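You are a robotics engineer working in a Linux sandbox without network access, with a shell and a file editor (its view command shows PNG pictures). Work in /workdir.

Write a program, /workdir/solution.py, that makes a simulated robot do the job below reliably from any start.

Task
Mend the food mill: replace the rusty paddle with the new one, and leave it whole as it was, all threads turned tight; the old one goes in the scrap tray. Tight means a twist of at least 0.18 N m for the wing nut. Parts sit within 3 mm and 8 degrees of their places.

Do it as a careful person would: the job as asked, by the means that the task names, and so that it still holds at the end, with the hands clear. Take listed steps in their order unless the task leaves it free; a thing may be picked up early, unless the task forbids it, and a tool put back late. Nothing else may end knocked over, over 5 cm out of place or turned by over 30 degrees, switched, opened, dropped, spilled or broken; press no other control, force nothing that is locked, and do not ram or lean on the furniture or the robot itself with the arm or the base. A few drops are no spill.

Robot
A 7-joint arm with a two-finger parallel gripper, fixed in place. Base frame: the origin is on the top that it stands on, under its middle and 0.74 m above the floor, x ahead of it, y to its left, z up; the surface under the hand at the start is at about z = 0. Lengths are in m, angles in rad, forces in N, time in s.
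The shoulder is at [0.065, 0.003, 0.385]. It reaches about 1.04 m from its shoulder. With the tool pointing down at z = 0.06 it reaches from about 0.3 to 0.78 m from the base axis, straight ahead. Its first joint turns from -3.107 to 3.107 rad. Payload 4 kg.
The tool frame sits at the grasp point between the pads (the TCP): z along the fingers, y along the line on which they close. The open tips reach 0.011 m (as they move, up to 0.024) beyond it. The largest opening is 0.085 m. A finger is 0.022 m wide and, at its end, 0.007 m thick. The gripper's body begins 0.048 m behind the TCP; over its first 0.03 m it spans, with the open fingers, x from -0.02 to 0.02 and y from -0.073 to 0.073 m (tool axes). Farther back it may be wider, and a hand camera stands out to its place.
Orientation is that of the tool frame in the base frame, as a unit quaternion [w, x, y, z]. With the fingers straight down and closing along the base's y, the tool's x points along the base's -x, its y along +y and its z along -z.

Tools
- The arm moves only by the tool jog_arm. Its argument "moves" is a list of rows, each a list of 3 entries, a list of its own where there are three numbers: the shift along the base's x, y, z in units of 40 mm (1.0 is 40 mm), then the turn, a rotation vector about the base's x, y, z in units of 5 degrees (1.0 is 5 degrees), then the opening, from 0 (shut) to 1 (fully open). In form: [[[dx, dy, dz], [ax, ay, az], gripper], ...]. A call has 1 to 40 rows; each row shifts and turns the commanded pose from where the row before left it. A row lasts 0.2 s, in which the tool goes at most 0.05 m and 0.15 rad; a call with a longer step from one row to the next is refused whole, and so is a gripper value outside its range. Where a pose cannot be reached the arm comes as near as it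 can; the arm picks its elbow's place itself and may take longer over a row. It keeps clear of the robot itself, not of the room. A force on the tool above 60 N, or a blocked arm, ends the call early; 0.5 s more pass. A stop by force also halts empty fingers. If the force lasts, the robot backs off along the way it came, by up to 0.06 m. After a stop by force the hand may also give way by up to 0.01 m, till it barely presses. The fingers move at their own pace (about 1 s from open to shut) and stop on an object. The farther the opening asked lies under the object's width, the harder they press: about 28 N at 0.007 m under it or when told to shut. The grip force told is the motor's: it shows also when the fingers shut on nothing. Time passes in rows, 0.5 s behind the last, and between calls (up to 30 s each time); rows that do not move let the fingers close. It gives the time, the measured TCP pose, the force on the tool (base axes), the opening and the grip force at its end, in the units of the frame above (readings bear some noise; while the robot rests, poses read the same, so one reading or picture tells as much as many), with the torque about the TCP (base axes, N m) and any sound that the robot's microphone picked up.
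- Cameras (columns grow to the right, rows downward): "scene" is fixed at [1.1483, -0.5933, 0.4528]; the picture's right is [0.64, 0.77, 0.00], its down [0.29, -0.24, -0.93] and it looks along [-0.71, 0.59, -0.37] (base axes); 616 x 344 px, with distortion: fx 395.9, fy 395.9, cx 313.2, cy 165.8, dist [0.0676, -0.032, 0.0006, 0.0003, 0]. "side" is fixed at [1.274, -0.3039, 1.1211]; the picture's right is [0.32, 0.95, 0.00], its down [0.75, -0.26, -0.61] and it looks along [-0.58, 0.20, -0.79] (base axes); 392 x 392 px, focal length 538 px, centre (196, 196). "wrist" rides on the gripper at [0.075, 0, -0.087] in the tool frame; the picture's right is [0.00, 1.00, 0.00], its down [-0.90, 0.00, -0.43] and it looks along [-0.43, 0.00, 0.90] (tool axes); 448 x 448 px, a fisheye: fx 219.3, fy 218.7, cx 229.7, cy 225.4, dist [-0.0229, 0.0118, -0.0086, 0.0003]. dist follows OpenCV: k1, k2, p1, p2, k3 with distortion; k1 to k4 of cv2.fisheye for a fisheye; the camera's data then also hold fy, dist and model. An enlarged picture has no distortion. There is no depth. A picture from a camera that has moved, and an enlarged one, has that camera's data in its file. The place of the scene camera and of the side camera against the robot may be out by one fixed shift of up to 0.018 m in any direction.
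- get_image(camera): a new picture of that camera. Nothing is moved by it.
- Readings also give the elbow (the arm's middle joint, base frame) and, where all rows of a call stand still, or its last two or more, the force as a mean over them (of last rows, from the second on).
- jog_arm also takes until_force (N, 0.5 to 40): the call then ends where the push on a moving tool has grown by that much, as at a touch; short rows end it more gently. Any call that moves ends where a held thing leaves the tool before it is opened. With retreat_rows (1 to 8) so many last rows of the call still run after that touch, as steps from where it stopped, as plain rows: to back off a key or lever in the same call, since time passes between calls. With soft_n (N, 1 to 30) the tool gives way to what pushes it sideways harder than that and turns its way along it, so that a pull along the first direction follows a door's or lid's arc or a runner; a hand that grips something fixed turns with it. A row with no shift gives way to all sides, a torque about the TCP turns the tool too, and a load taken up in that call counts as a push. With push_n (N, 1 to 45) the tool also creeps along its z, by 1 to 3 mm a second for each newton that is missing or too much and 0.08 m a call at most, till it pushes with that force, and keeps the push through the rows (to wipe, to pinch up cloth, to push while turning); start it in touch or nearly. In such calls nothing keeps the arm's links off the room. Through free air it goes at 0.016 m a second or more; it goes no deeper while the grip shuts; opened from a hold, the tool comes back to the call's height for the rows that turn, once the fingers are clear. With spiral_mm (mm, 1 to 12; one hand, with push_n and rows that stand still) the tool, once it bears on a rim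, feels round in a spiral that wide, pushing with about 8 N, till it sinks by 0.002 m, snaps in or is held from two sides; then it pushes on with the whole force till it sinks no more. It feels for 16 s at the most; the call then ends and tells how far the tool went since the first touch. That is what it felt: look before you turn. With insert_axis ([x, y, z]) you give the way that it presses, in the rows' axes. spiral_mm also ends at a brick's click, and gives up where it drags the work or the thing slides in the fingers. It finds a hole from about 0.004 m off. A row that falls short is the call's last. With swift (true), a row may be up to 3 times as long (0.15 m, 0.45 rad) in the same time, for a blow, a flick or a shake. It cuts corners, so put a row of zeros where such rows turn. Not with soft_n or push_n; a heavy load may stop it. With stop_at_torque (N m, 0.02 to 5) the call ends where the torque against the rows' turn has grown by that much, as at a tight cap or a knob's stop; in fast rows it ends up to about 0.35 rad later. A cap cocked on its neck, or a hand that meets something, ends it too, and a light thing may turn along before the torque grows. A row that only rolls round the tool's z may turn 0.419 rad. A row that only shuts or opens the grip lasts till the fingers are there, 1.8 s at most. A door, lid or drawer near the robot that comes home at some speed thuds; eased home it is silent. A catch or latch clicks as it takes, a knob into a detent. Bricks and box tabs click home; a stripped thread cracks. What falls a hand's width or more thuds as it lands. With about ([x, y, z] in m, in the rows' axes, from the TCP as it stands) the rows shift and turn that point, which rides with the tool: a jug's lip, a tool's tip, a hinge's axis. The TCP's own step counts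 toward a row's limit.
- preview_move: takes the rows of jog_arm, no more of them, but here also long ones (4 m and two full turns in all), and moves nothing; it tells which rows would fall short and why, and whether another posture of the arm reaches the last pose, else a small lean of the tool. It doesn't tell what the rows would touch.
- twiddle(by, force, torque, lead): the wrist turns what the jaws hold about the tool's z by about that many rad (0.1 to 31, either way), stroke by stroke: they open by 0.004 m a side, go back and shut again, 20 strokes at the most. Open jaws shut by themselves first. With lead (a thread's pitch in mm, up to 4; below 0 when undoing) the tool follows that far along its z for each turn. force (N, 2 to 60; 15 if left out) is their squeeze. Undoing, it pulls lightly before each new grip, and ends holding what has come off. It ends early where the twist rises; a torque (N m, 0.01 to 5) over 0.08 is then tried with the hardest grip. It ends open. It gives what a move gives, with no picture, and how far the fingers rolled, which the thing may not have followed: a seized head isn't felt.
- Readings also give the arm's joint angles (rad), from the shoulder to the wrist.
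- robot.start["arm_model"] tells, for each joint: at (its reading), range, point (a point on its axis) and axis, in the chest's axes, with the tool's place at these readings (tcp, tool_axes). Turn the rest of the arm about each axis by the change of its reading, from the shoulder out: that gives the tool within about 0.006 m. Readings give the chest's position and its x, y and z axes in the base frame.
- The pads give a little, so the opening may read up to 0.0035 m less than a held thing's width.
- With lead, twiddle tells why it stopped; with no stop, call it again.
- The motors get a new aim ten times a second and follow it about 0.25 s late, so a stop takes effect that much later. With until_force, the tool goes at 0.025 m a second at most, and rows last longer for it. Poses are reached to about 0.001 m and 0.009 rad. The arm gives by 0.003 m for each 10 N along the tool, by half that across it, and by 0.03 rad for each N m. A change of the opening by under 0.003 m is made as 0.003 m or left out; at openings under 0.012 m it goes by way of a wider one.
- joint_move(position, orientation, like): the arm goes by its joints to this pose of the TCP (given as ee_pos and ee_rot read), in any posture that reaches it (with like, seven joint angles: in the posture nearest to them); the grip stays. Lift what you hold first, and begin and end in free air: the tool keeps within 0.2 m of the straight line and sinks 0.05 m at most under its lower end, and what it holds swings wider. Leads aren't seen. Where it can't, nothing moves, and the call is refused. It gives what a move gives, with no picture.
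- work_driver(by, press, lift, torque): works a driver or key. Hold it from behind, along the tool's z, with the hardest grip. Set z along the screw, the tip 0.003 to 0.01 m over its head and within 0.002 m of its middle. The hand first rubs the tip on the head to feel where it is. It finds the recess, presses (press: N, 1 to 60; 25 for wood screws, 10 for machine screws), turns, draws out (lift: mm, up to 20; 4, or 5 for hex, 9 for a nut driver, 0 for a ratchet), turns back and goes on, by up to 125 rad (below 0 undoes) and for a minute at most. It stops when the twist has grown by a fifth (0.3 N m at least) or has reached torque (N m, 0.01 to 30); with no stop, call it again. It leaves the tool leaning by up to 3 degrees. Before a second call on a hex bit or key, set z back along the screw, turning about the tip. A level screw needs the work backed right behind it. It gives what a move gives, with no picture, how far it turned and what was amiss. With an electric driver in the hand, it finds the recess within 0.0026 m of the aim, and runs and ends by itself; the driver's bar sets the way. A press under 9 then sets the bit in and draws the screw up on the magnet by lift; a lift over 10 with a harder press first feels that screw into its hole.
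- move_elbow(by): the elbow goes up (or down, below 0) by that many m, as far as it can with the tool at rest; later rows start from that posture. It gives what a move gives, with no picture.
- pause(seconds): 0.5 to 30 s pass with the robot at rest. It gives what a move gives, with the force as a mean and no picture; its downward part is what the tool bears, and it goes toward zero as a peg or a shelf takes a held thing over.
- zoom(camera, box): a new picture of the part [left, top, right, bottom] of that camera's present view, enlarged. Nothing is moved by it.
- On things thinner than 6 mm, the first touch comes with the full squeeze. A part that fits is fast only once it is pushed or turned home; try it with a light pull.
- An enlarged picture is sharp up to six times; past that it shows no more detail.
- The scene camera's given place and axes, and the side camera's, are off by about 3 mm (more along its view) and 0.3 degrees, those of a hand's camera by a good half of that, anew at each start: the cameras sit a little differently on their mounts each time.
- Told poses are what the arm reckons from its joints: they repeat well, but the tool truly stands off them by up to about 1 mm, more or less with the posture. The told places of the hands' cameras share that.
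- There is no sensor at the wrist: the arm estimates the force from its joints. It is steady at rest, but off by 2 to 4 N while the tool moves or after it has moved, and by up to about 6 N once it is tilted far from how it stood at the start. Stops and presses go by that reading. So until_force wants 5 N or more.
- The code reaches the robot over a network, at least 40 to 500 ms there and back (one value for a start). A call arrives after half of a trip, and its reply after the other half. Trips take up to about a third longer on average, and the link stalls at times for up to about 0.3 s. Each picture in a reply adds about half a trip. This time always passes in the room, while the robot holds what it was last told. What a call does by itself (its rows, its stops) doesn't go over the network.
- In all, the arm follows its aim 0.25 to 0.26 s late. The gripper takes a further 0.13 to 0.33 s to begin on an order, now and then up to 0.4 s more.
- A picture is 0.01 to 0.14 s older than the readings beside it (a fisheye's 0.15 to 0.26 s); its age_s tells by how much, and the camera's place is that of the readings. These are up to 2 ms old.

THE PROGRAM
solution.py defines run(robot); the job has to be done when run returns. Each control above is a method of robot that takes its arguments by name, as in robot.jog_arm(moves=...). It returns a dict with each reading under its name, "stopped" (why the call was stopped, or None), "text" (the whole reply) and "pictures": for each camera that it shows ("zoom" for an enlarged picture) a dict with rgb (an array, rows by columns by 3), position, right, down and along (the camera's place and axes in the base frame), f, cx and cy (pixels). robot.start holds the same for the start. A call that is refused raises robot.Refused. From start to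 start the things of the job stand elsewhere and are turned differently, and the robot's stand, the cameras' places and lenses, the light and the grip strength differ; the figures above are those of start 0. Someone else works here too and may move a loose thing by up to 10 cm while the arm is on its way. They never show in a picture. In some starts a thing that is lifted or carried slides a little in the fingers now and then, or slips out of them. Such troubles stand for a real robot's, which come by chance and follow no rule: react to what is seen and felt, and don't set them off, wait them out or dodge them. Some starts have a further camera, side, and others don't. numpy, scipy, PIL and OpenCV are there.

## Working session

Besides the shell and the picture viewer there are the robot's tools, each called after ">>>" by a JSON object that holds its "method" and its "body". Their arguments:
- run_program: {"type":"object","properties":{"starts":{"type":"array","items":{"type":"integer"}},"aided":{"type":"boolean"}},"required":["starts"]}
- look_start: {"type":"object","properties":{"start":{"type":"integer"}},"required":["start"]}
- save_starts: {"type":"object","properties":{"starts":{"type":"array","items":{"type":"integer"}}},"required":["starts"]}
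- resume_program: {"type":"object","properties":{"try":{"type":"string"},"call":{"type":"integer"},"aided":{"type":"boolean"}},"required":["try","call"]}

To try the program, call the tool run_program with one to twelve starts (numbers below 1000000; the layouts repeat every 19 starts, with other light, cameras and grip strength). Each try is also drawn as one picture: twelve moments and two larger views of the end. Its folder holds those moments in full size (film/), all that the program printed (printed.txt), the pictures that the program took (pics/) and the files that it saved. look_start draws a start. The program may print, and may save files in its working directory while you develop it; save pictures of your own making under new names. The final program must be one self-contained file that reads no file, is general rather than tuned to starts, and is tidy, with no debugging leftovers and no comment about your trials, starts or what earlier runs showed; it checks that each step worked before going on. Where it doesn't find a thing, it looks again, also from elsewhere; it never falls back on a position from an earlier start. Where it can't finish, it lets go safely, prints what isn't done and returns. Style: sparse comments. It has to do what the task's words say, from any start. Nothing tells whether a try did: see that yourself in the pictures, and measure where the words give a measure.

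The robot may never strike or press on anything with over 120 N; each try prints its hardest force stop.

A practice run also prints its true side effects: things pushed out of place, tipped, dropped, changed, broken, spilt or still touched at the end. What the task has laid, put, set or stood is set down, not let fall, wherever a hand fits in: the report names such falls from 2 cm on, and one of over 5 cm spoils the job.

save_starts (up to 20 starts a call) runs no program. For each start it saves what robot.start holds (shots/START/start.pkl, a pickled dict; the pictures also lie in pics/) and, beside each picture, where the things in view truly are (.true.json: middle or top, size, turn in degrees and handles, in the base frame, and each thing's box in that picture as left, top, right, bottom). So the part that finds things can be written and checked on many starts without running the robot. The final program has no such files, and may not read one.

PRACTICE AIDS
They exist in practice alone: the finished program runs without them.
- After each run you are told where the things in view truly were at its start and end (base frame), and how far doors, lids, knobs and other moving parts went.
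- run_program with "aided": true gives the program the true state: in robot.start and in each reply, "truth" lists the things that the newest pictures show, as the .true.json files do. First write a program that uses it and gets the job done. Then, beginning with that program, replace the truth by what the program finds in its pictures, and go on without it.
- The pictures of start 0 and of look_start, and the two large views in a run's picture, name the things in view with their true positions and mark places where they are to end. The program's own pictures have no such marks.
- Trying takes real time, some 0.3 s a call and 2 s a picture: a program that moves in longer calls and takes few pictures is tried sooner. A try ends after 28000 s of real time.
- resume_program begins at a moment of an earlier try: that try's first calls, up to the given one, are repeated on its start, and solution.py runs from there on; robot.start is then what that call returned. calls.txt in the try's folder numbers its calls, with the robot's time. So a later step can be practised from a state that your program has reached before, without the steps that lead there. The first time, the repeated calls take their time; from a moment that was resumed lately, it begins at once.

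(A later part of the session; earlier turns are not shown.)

View /workdir/tmp/all_wrist.png

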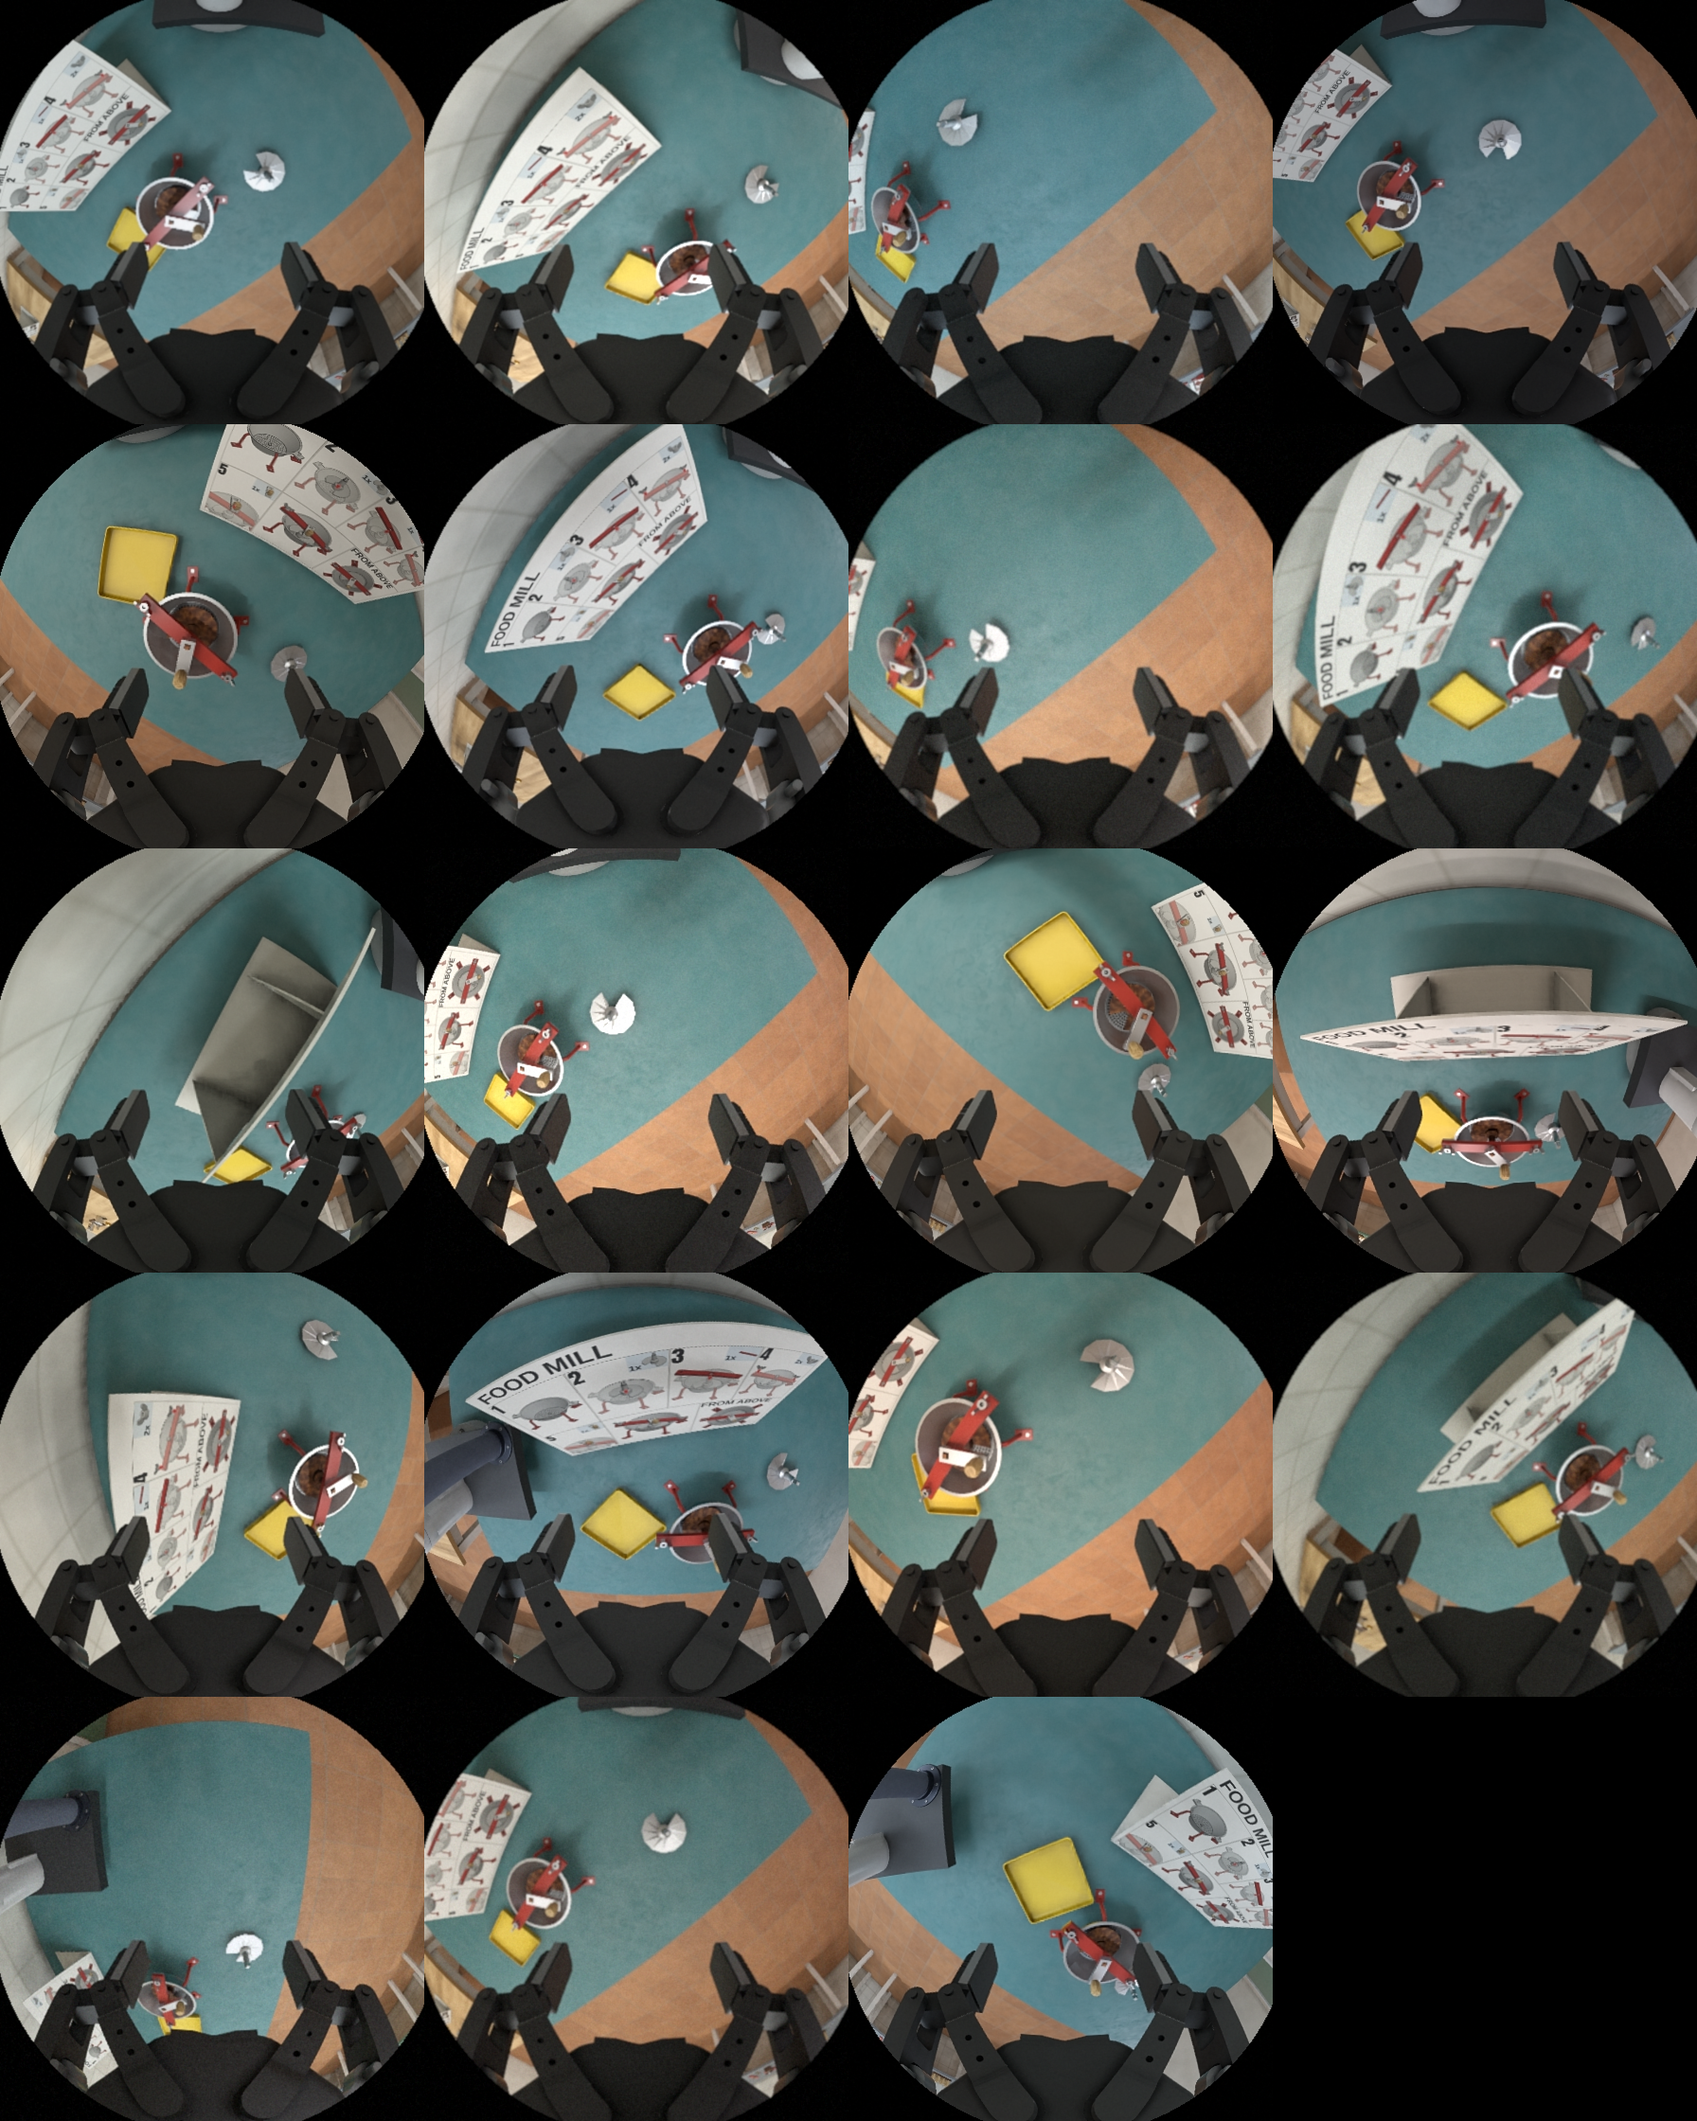

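View /workdir/tmp/all_scene.png

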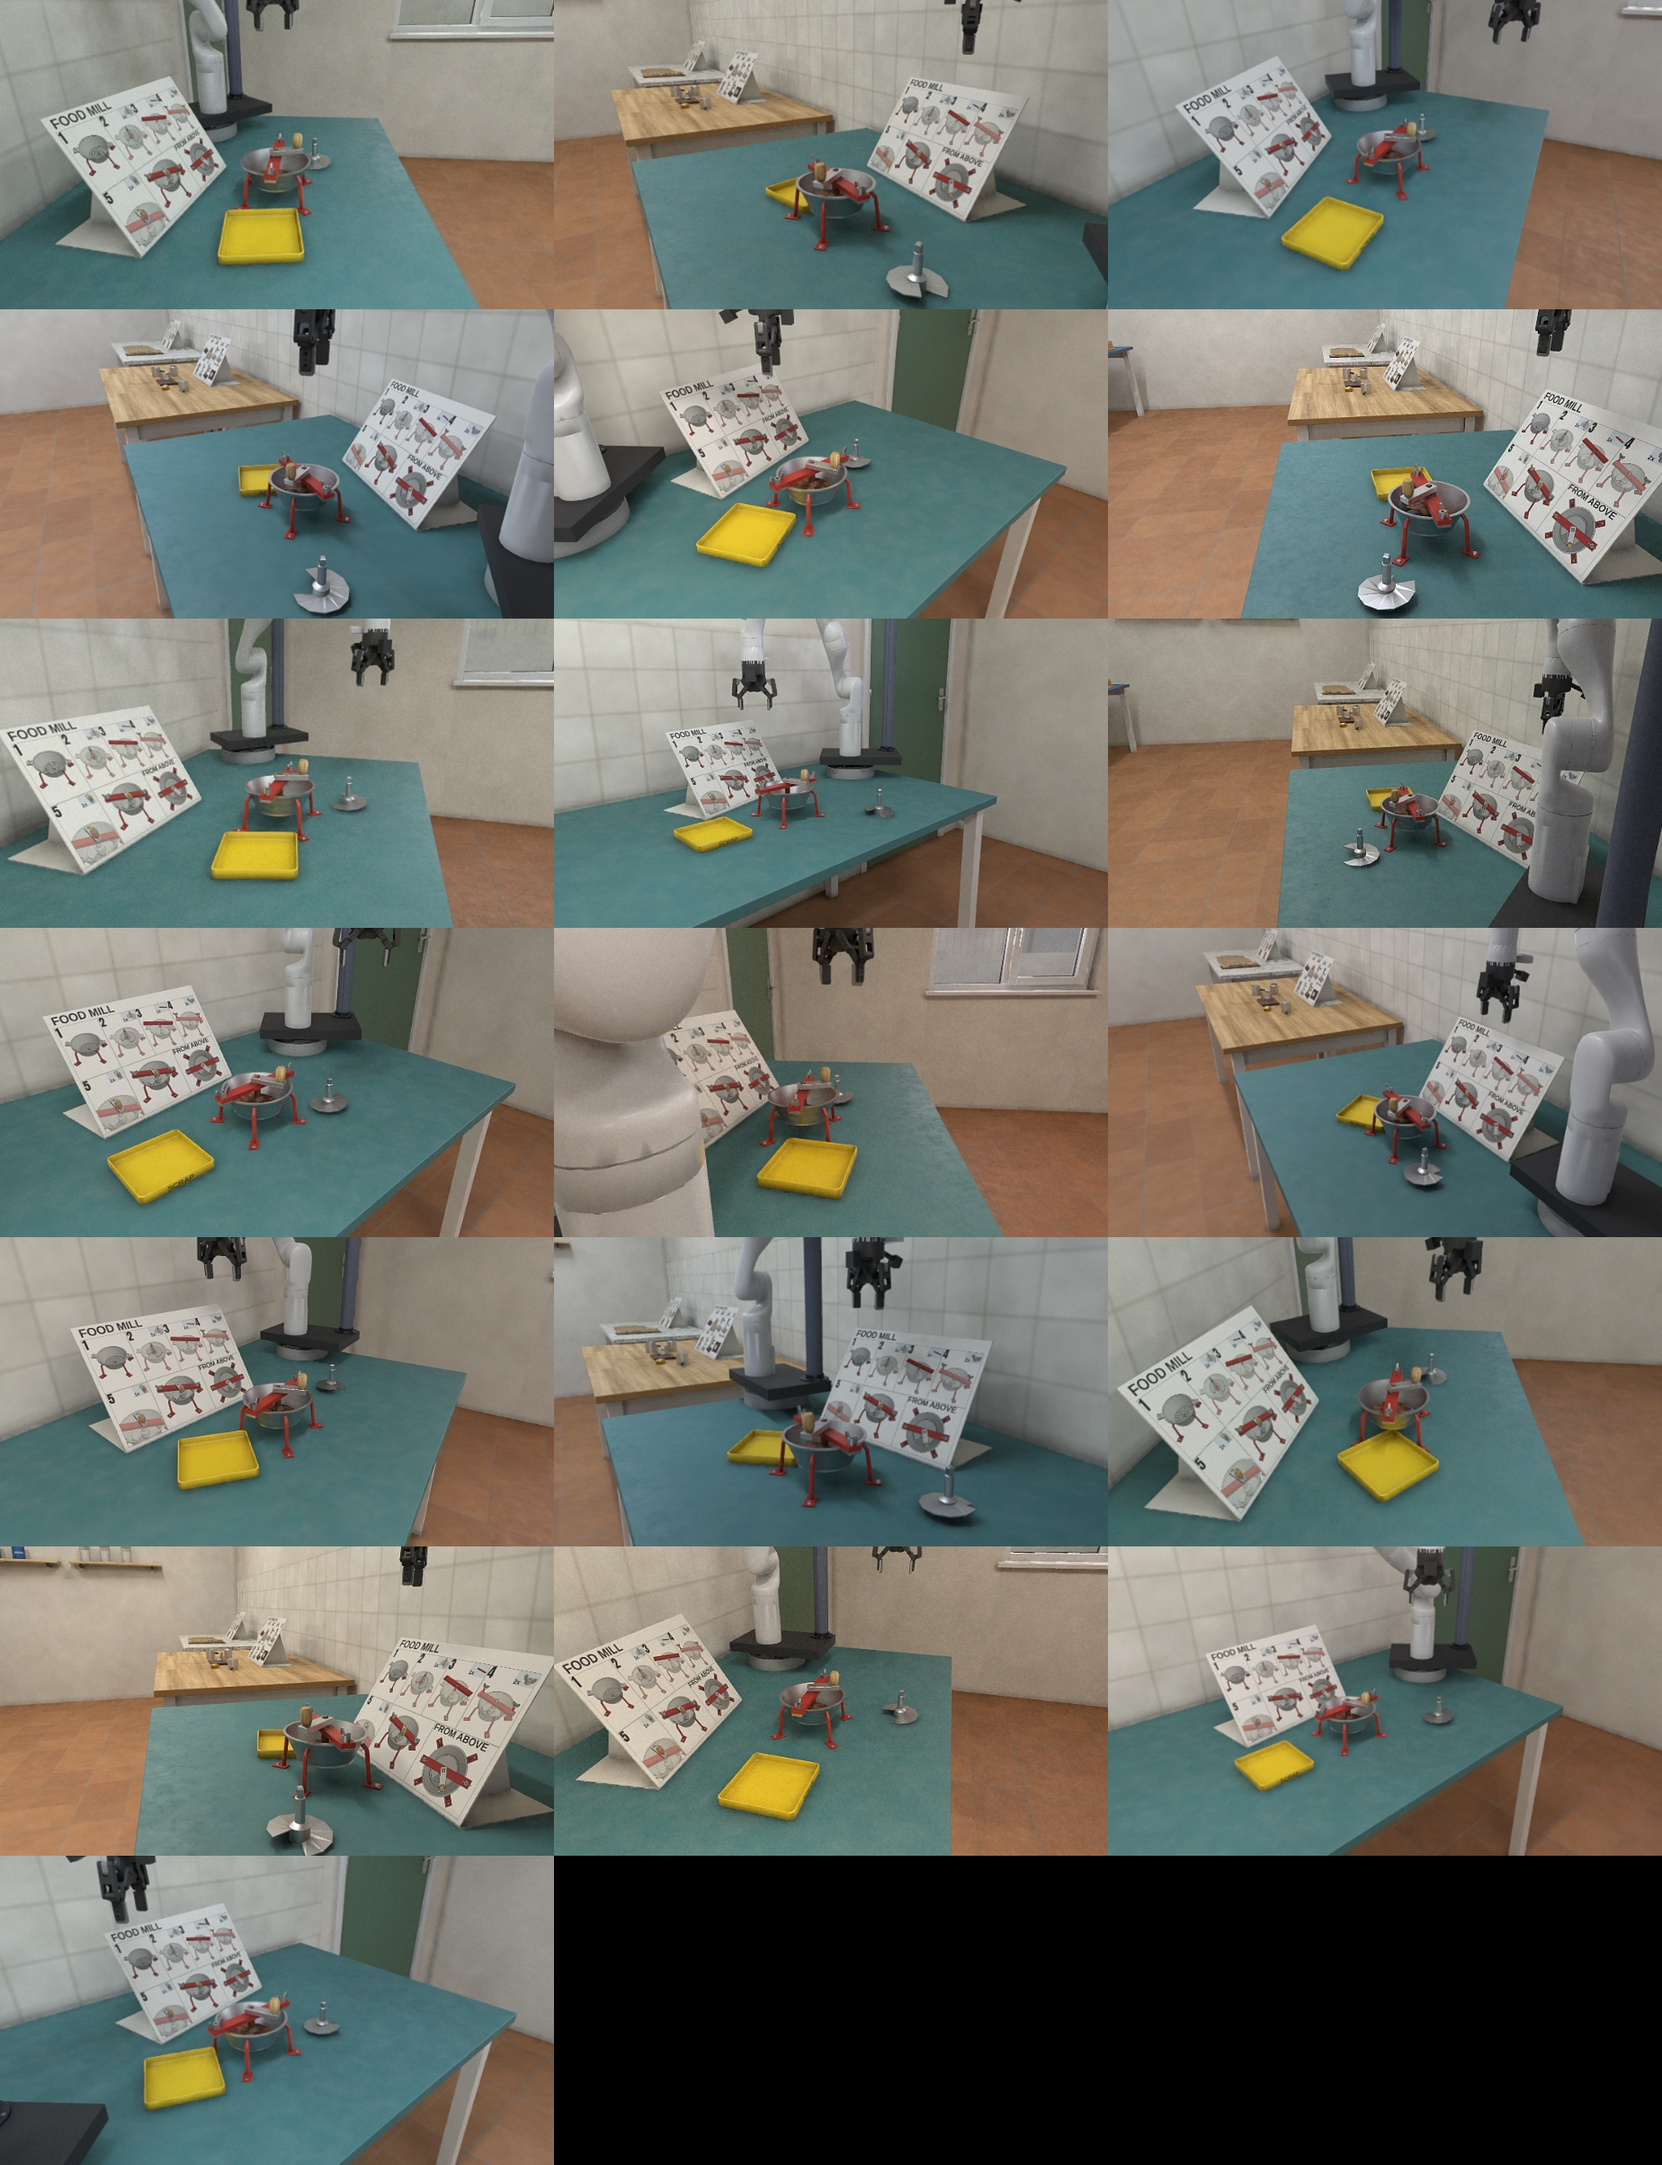

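```bash
cd /workdir; cat > solution.py <<'EOF'
import numpy as np, os, sys
from scipy.spatial.transform import Rotation as Rot
def run(robot):
    print(os.getcwd(), sys.path, [m for m in dir(robot) if not m.startswith('_')])
    r=robot.zoom(camera='scene', box=[40,80,260,290]); print(r['text']); print({k:v for k,v in r['pictures']['zoom'].items() if k!='rgb'}, r['pictures']['zoom']['rgb'].shape)
    robot.zoom(camera='scene', box=[260,130,380,250])
    robot.zoom(camera='side', box=[120,150,220,250])
    robot.zoom(camera='side', box=[210,145,275,210])
    robot.zoom(camera='side', box=[0,60,160,270])
    r=robot.zoom(camera='wrist', box=[135,175,235,275]); print({k:v for k,v in r['pictures']['zoom'].items() if k!='rgb'}, r['pictures']['zoom']['rgb'].shape)
    robot.zoom(camera='wrist', box=[245,145,315,215])
    r=robot.jog_arm(moves=[[[0.5,-0.3,-0.5],[0,0,0],1.0]]*7)
    print(r['text'], list(r.keys()), list(r['pictures']))
    robot.zoom(camera='wrist', box=[130,60,330,260])
EOF
```

```text
(no output)
```

>>> {"method": "run_program", "body": {"starts": [0], "aided": true}}

```text
start 0: the program ran to its end; ended at 4 s after 9 calls; force stops 0; side effects: none; picture: runs/002_start0/film.png
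truly, at the start (base frame, m): new paddle middle [0.462, 0.11, 0.042], turned -90.0 degrees; red bridge middle [0.537, -0.099, 0.103], turned 135.0 degrees; mill crank middle [0.545, -0.07, 0.135], turned 75.0 degrees; wing nut middle [0.607, -0.168, 0.118], turned 135.0 degrees; wing nut middle [0.468, -0.03, 0.118], turned 135.0 degrees; rusty paddle middle [0.537, -0.099, 0.086], turned 75.0 degrees; scrap top [0.66, -0.236, 0.004], turned -37.0 degrees
truly, at the end (base frame, m): new paddle middle [0.462, 0.11, 0.042], turned -90.0 degrees; red bridge middle [0.537, -0.099, 0.103], turned 135.0 degrees; mill crank middle [0.545, -0.07, 0.135], turned 75.0 degrees; wing nut middle [0.607, -0.168, 0.118], turned 135.0 degrees; wing nut middle [0.468, -0.03, 0.118], turned 135.0 degrees; rusty paddle middle [0.537, -0.099, 0.086], turned 75.0 degrees; scrap top [0.66, -0.236, 0.004], turned -37.0 degrees; scrap tray middle [0.66, -0.236, 0.011], turned -37.0 degrees; leaflet middle [0.361, -0.335, 0.133], turned 127.0 degrees
1.66 times; it has an f, cx and cy of its own
{'position': array([ 1.1483, -0.5933,  0.4528]), 'right': array([0.6395, 0.7688, 0.    ]), 'down': array([ 0.2873, -0.239 , -0.9276]), 'along': array([-0.7131,  0.5932, -0.3737]), 'f': 657.2, 'cx': 522.3, 'cy': 141.8, 'age_s': 0.095} (346, 616, 3)
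{'position': array([ 0.343 , -0.006 ,  0.4867]), 'right': array([0.003 , 1.    , 0.0011]), 'down': array([ 0.9031, -0.0031,  0.4295]), 'along': array([ 4.295e-01, -3.000e-04, -9.031e-01]), 'f': 895.7, 'cx': 424.7, 'cy': 225.7, 'age_s': 0.217} (448, 448, 3)
clock: 4.0
ee_pos: [0.5585, -0.0904, 0.259]
ee_rot: [-0.001, 0.001, 1.0, 0.0]
wrist_force: [0.4, -0.6, -0.4]
torque: [-0.06, 0.12, -0.03]
finger_gap: 0.0853
gripper_force: 0.1
joint angles: [2.267, -1.051, 1.721, 1.541, 1.042, 1.457, 2.543]
elbow: [0.3021, -0.2692, 0.5989]
joints allow a turn about the tool's z of: [6.283, -0.524]
chest position: [0.0, -0.0001, 0.3849]
chest axes: [[1.0, 0.0, 0.0], [0.0, 1.0, 0.0], [0.0, 0.0, 1.0]] ['stopped', 'text', 'clock', 'ee_pos', 'ee_rot', 'wrist_force', 'torque', 'finger_gap', 'gripper_force', 'joint angles', 'elbow', "joints allow a turn about the tool's z of", 'chest position', 'chest axes', 'truth', 'pictures'] []
```

```bash
cd /workdir; ls runs/002_start0 runs/002_start0/*/; cat runs/002_start0/calls.txt; python3 -c "
from PIL import Image
import glob
fs=sorted(glob.glob('runs/002_start0/pics/*zoom*.png'))
im=Image.new('RGB',(616*3,448*3))
for i,f in enumerate(fs): im.paste(Image.open(f),((i%3)*616,(i//3)*448))
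im.save('tmp/a.png')"
```

```text
runs/002_start0:
calls.txt
film
film.png
pics
printed.txt
solution.py

runs/002_start0/film/:
00_0s.png
01_0s.png
02_0s.png
03_0s.png
04_0s.png
05_0s.png
06_4s.png
07_4s.png
08_4s.png
09_4s.png
10_4s.png
11_4s.png

runs/002_start0/pics/:
000_scene.json
000_scene.png
000_side.json
000_side.png
000_wrist.json
000_wrist.png
001_zoom.json
001_zoom.png
002_zoom.json
002_zoom.png
003_zoom.json
003_zoom.png
004_zoom.json
004_zoom.png
005_zoom.json
005_zoom.png
006_zoom.json
006_zoom.png
007_zoom.json
007_zoom.png
009_zoom.json
009_zoom.png
1 0.1 s zoom
2 0.3 s zoom
3 0.6 s zoom
4 1.0 s zoom
5 1.2 s zoom
6 1.5 s zoom
7 1.7 s zoom
8 4.0 s jog_arm
9 4.1 s zoom
```

View /workdir/tmp/a.png

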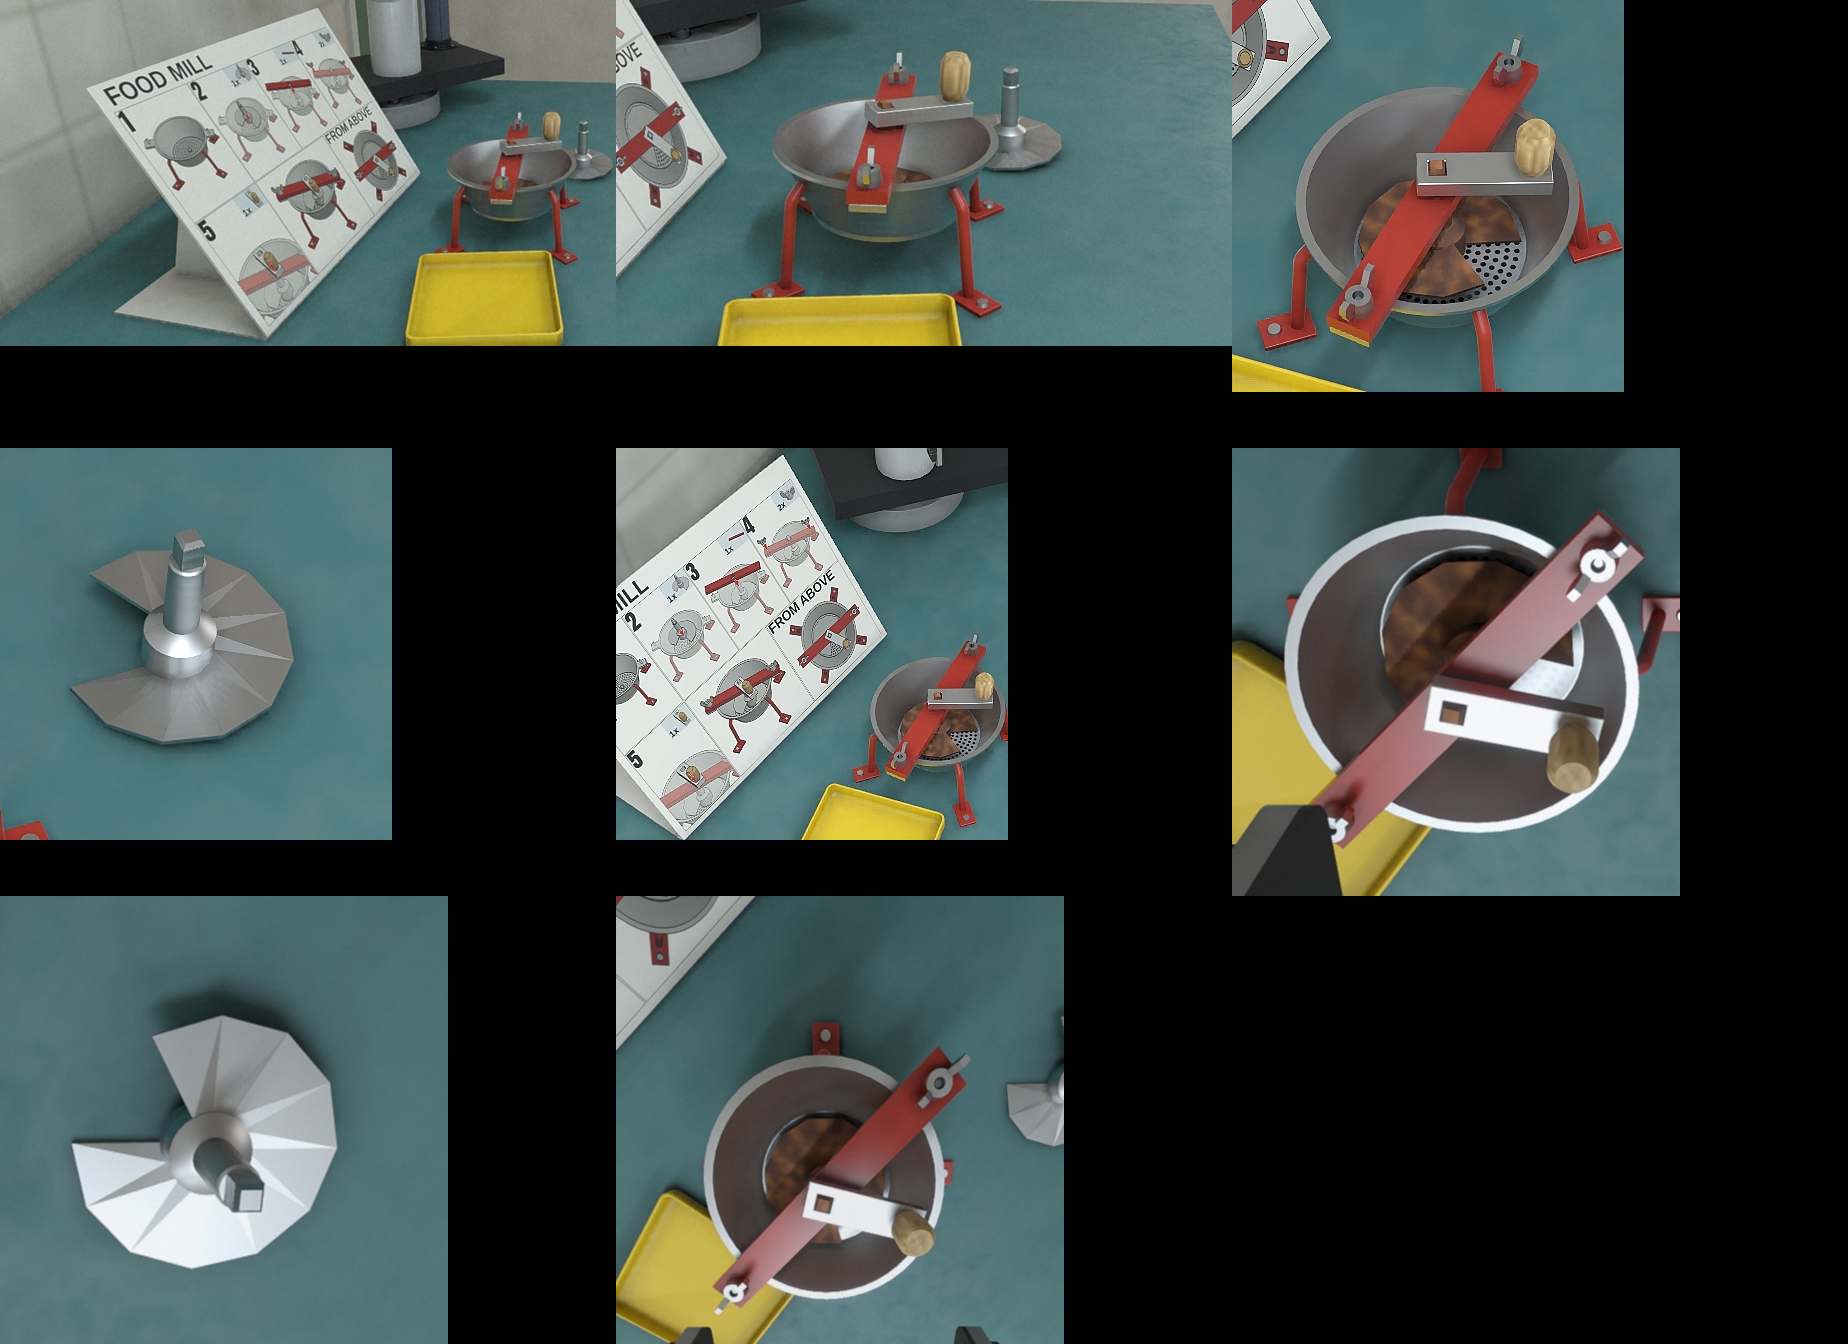

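```bash
cd /workdir; mkdir -p dev; cat > dev/lib0.py <<'EOF'
import numpy as np, cv2, pickle
from scipy.spatial.transform import Rotation as Rot
np.set_printoptions(precision=4, suppress=True, linewidth=150)
def rot_of(q): return Rot.from_quat([q[1],q[2],q[3],q[0]]).as_matrix()
def down(yaw):
    # yaw: direction of tool x in the base frame
    c,s=np.cos(yaw),np.sin(yaw)
    return np.array([[c,s,0],[s,-c,0],[0,0,-1.]])
D=np.radians
class Arm:
    def __init__(s,robot):
        s.r=robot; s.take(robot.start); s.grip=min(1,robot.start['finger_gap']/0.085)
    def take(s,r):
        s.last=r
        if 'ee_pos' in r:
            s.p=np.array(r['ee_pos']); s.R=rot_of(r['ee_rot']); s.st=r
        return r
    def show(s,tag=''):
        r=s.st
        print(tag,'t',r['clock'],'p',s.p,'yaw %.1f'%np.degrees(np.arctan2(s.R[1,0],s.R[0,0])),'z',s.R[:2,2],'F',r['wrist_force'],'T',r['torque'],'gap',r['finger_gap'],r['gripper_force'],'stop',r['stopped'],'j',r['joint angles'])
    def go(s,p=None,R=None,grip=None,step=0.04,rstep=0.14,hold=0,**kw):
        p=s.p if p is None else np.array(p,float); R=s.R if R is None else R
        if grip is not None: s.grip=grip
        dp=p-s.p; dr=Rot.from_matrix(R@s.R.T).as_rotvec()
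        n=max(1,int(np.ceil(max(np.linalg.norm(dp)/step,np.linalg.norm(dr)/rstep))))
        rows=[[list(dp/n/0.04),list(np.degrees(dr)/n/5),s.grip]]*n+[[[0,0,0],[0,0,0],s.grip]]*hold
        while rows:
            r=s.take(s.r.jog_arm(moves=rows[:40],**kw)); rows=rows[40:]
            if r['stopped']: break
        return r
    def rel(s,d,**kw): return s.go(s.p+np.array(d),**kw)
    def zoom_at(s,P,half,cam='wrist'):
        if cam=='wrist':
            c=dict(s.r.start['pictures']['wrist']) if 'wrist' in s.r.start.get('pictures',{}) else dict(WR)
            c['position']=s.p+s.R@np.array([.075,0,-.087]); c['right']=s.R@np.array([0,1.,0]); c['down']=s.R@np.array([-.903,0,-.4295]); c['along']=s.R@np.array([-.4295,0,.903])
        else: c=s.r.start['pictures'][cam]
        uv=project(c,np.array([P]))[0]
        return s.r.zoom(camera=cam,box=[int(uv[0]-half),int(uv[1]-half),int(uv[0]+half),int(uv[1]+half)])['pictures']['zoom']
WR=dict(f=219.3,fy=218.7,cx=229.7,cy=225.4,dist=[-0.0229,0.0118,-0.0086,0.0003],model='fisheye')
def project(c,P):
    P=np.asarray(P,float)
    q=(P-np.array(c['position']))@np.array([c['right'],c['down'],c['along']]).T
    x,y,z=q[...,0],q[...,1],q[...,2]
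    m=c.get('model')
    if m=='fisheye':
        r=np.hypot(x,y)+1e-12; t=np.arctan2(r,z); k=c['dist']
        td=t*(1+k[0]*t**2+k[1]*t**4+k[2]*t**6+k[3]*t**8); x,y=x/r*td,y/r*td
    else:
        x,y=x/z,y/z
        if m=='radial':
            k=c['dist']; r2=x*x+y*y; g=1+k[0]*r2+k[1]*r2**2+k[4]*r2**3
            x,y=x*g+2*k[2]*x*y+k[3]*(r2+2*x*x),y*g+k[2]*(r2+2*y*y)+2*k[3]*x*y
    return np.stack([c['f']*x+c['cx'],c.get('fy',c['f'])*y+c['cy']],-1)
def look_pose(target,dist,az,el):
    # camera at dist from target, az = direction from target to camera, el = elevation; picture upright
    a=-np.array([np.cos(az)*np.cos(el),np.sin(az)*np.cos(el),np.sin(el)])
    right=np.array([-np.sin(az),np.cos(az),0]); dn=np.cross(a,right)
    Rc=np.array([right,dn,a]).T
    Rt=np.array([[0,1.,0],[-.903,0,-.4295],[-.4295,0,.903]]).T
    R=Rc@Rt.T
    return np.array(target)-a*dist-R@np.array([.075,0,-.087]),R
EOF
cat > dev/mont.py <<'EOF'
import sys,glob
from PIL import Image,ImageDraw
def mont(fs,out,n=4,scale=1):
    ims=[Image.open(f).convert('RGB') for f in fs]
    w=max(i.width for i in ims);h=max(i.height for i in ims)
    n=min(n,len(ims))
    im=Image.new('RGB',(w*n,h*((len(ims)+n-1)//n)))
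    for k,(i,f) in enumerate(zip(ims,fs)):
        ImageDraw.Draw(i).text((3,3),f.split('/')[-1],fill=(255,0,255))
        im.paste(i,((k%n)*w,(k//n)*h))
    if scale!=1: im=im.resize((int(im.width*scale),int(im.height*scale)),Image.LANCZOS)
    im.save(out)
if __name__=='__main__':
    run=sys.argv[1] if len(sys.argv)>1 and sys.argv[1]!='-' else sorted(glob.glob('runs/*'))[-1]
    pat=sys.argv[2] if len(sys.argv)>2 else '*zoom*'
    n=int(sys.argv[3]) if len(sys.argv)>3 else 4
    sc=float(sys.argv[4]) if len(sys.argv)>4 else 1
    fs=sorted(glob.glob(f'{run}/pics/{pat}.png'))
    print(run,len(fs)); mont(fs,'tmp/a.png',n,sc)
EOF
cat > dev/t1.py <<'EOF'
def run(robot):
    a=Arm(robot)
    C=np.array([0.5374,-0.099,0]); u=np.array([-1,1,0])/2**.5
    for b in ([40,100,130,190],[110,85,210,165],[90,200,190,280],[150,140,250,230]):
        robot.zoom(camera='scene',box=b)
    # near nut
    N=C+0.098*u+[0,0,0.118]
    p,R=look_pose(N,0.17,D(180),D(64.6)); print(p,R)
    a.go(p,R); a.show(); a.zoom_at(N,40)
    a.go(hold=2); a.show()
    p,R=look_pose(N,0.19,D(200),D(35)); a.go(p,R); a.show(); a.zoom_at(N,40)
    K=C+[0,0,0.125]
    p,R=look_pose(K,0.2,D(165),D(30)); a.go(p,R); a.show(); a.zoom_at(K,80); a.zoom_at(K,40)
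    p,R=look_pose(K,0.19,D(165),D(85)); a.go(p,R); a.show(); a.zoom_at(K,80); a.zoom_at(K,40)
    P=np.array([0.462,0.11,0.042])
    a.rel([0,0.1,0.05])
    p,R=look_pose(P,0.2,D(180),D(30)); a.go(p+[0,0,0.1],R); a.go(p,R); a.show(); a.zoom_at(P,70); a.zoom_at(P+[0,0,0.025],40)
EOF
cat dev/lib0.py dev/t1.py > solution.py
```

```text
(no output)
```

>>> {"method": "run_program", "body": {"starts": [0], "aided": true}}

```text
start 0: the program ran to its end; ended at 18 s after 20 calls; force stops 0; side effects: none; picture: runs/003_start0/film.png
truly, at the start (base frame, m): new paddle middle [0.462, 0.11, 0.042], turned -90.0 degrees; red bridge middle [0.537, -0.099, 0.103], turned 135.0 degrees; mill crank middle [0.545, -0.07, 0.135], turned 75.0 degrees; wing nut middle [0.607, -0.168, 0.118], turned 135.0 degrees; wing nut middle [0.468, -0.03, 0.118], turned 135.0 degrees; rusty paddle middle [0.537, -0.099, 0.086], turned 75.0 degrees; scrap top [0.66, -0.236, 0.004], turned -37.0 degrees
truly, at the end (base frame, m): new paddle middle [0.462, 0.11, 0.042], turned -90.0 degrees; red bridge middle [0.537, -0.099, 0.103], turned 135.0 degrees; mill crank middle [0.545, -0.07, 0.135], turned 75.0 degrees; wing nut middle [0.607, -0.168, 0.118], turned 135.0 degrees; wing nut middle [0.468, -0.03, 0.118], turned 135.0 degrees; rusty paddle middle [0.537, -0.099, 0.086], turned 75.0 degrees; scrap top [0.66, -0.236, 0.004], turned -37.0 degrees; leaflet middle [0.361, -0.335, 0.133], turned 127.0 degrees; scrap tray middle [0.66, -0.236, 0.011], turned -37.0 degrees
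[ 0.4153 -0.0297  0.1585] [[ 0.6315 -0.      0.7753]
 [-0.     -1.     -0.    ]
 [ 0.7753  0.     -0.6315]]
 t 5.0 p [ 0.4176 -0.0216  0.2462] yaw 78.9 z [0.5499 0.386 ] F [2.0, -0.4, 1.3] T [0.11, 0.2, 0.19] gap 0.0853 0.1 stop None j [1.588, -0.709, 1.927, 2.531, 0.497, -0.021, 1.286]
 t 6.5 p [ 0.4175 -0.0216  0.2461] yaw 78.9 z [0.5499 0.386 ] F [1.8, -0.4, 1.2] T [0.11, 0.17, 0.19] gap 0.0853 0.1 stop None j [1.588, -0.71, 1.927, 2.531, 0.497, -0.021, 1.286]
 t 7.7 p [ 0.4183 -0.0227  0.2452] yaw 78.3 z [0.5535 0.3945] F [1.3, 1.0, 0.3] T [0.0, 0.14, -0.07] gap 0.0853 0.1 stop None j [1.585, -0.728, 1.937, 2.531, 0.501, -0.03, 1.288]
 t 9.0 p [ 0.4194 -0.0238  0.2449] yaw 78.6 z [0.5577 0.4   ] F [2.4, 0.3, 0.2] T [0.01, 0.37, -0.08] gap 0.0853 0.1 stop None j [1.581, -0.74, 1.937, 2.529, 0.506, -0.031, 1.293]
 t 14.5 p [ 0.4358 -0.0368  0.2368] yaw 61.0 z [0.5968 0.3016] F [0.2, -0.8, 1.4] T [0.02, 0.23, 0.03] gap 0.0853 0.2 stop None j [2.372, -0.393, 3.058, 2.529, 1.41, -0.637, 0.15]
 t 17.5 p [ 0.4379 -0.0254  0.2424] yaw 61.1 z [0.595  0.3077] F [0.8, 0.1, 1.7] T [-0.06, 0.36, -0.14] gap 0.0853 0.2 stop None j [2.409, -0.372, 3.054, 2.534, 1.403, -0.632, 0.115]
```

```bash
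cd /workdir; python3 dev/mont.py - '*zoom*' 3
```

```text
runs/003_start0 12
```

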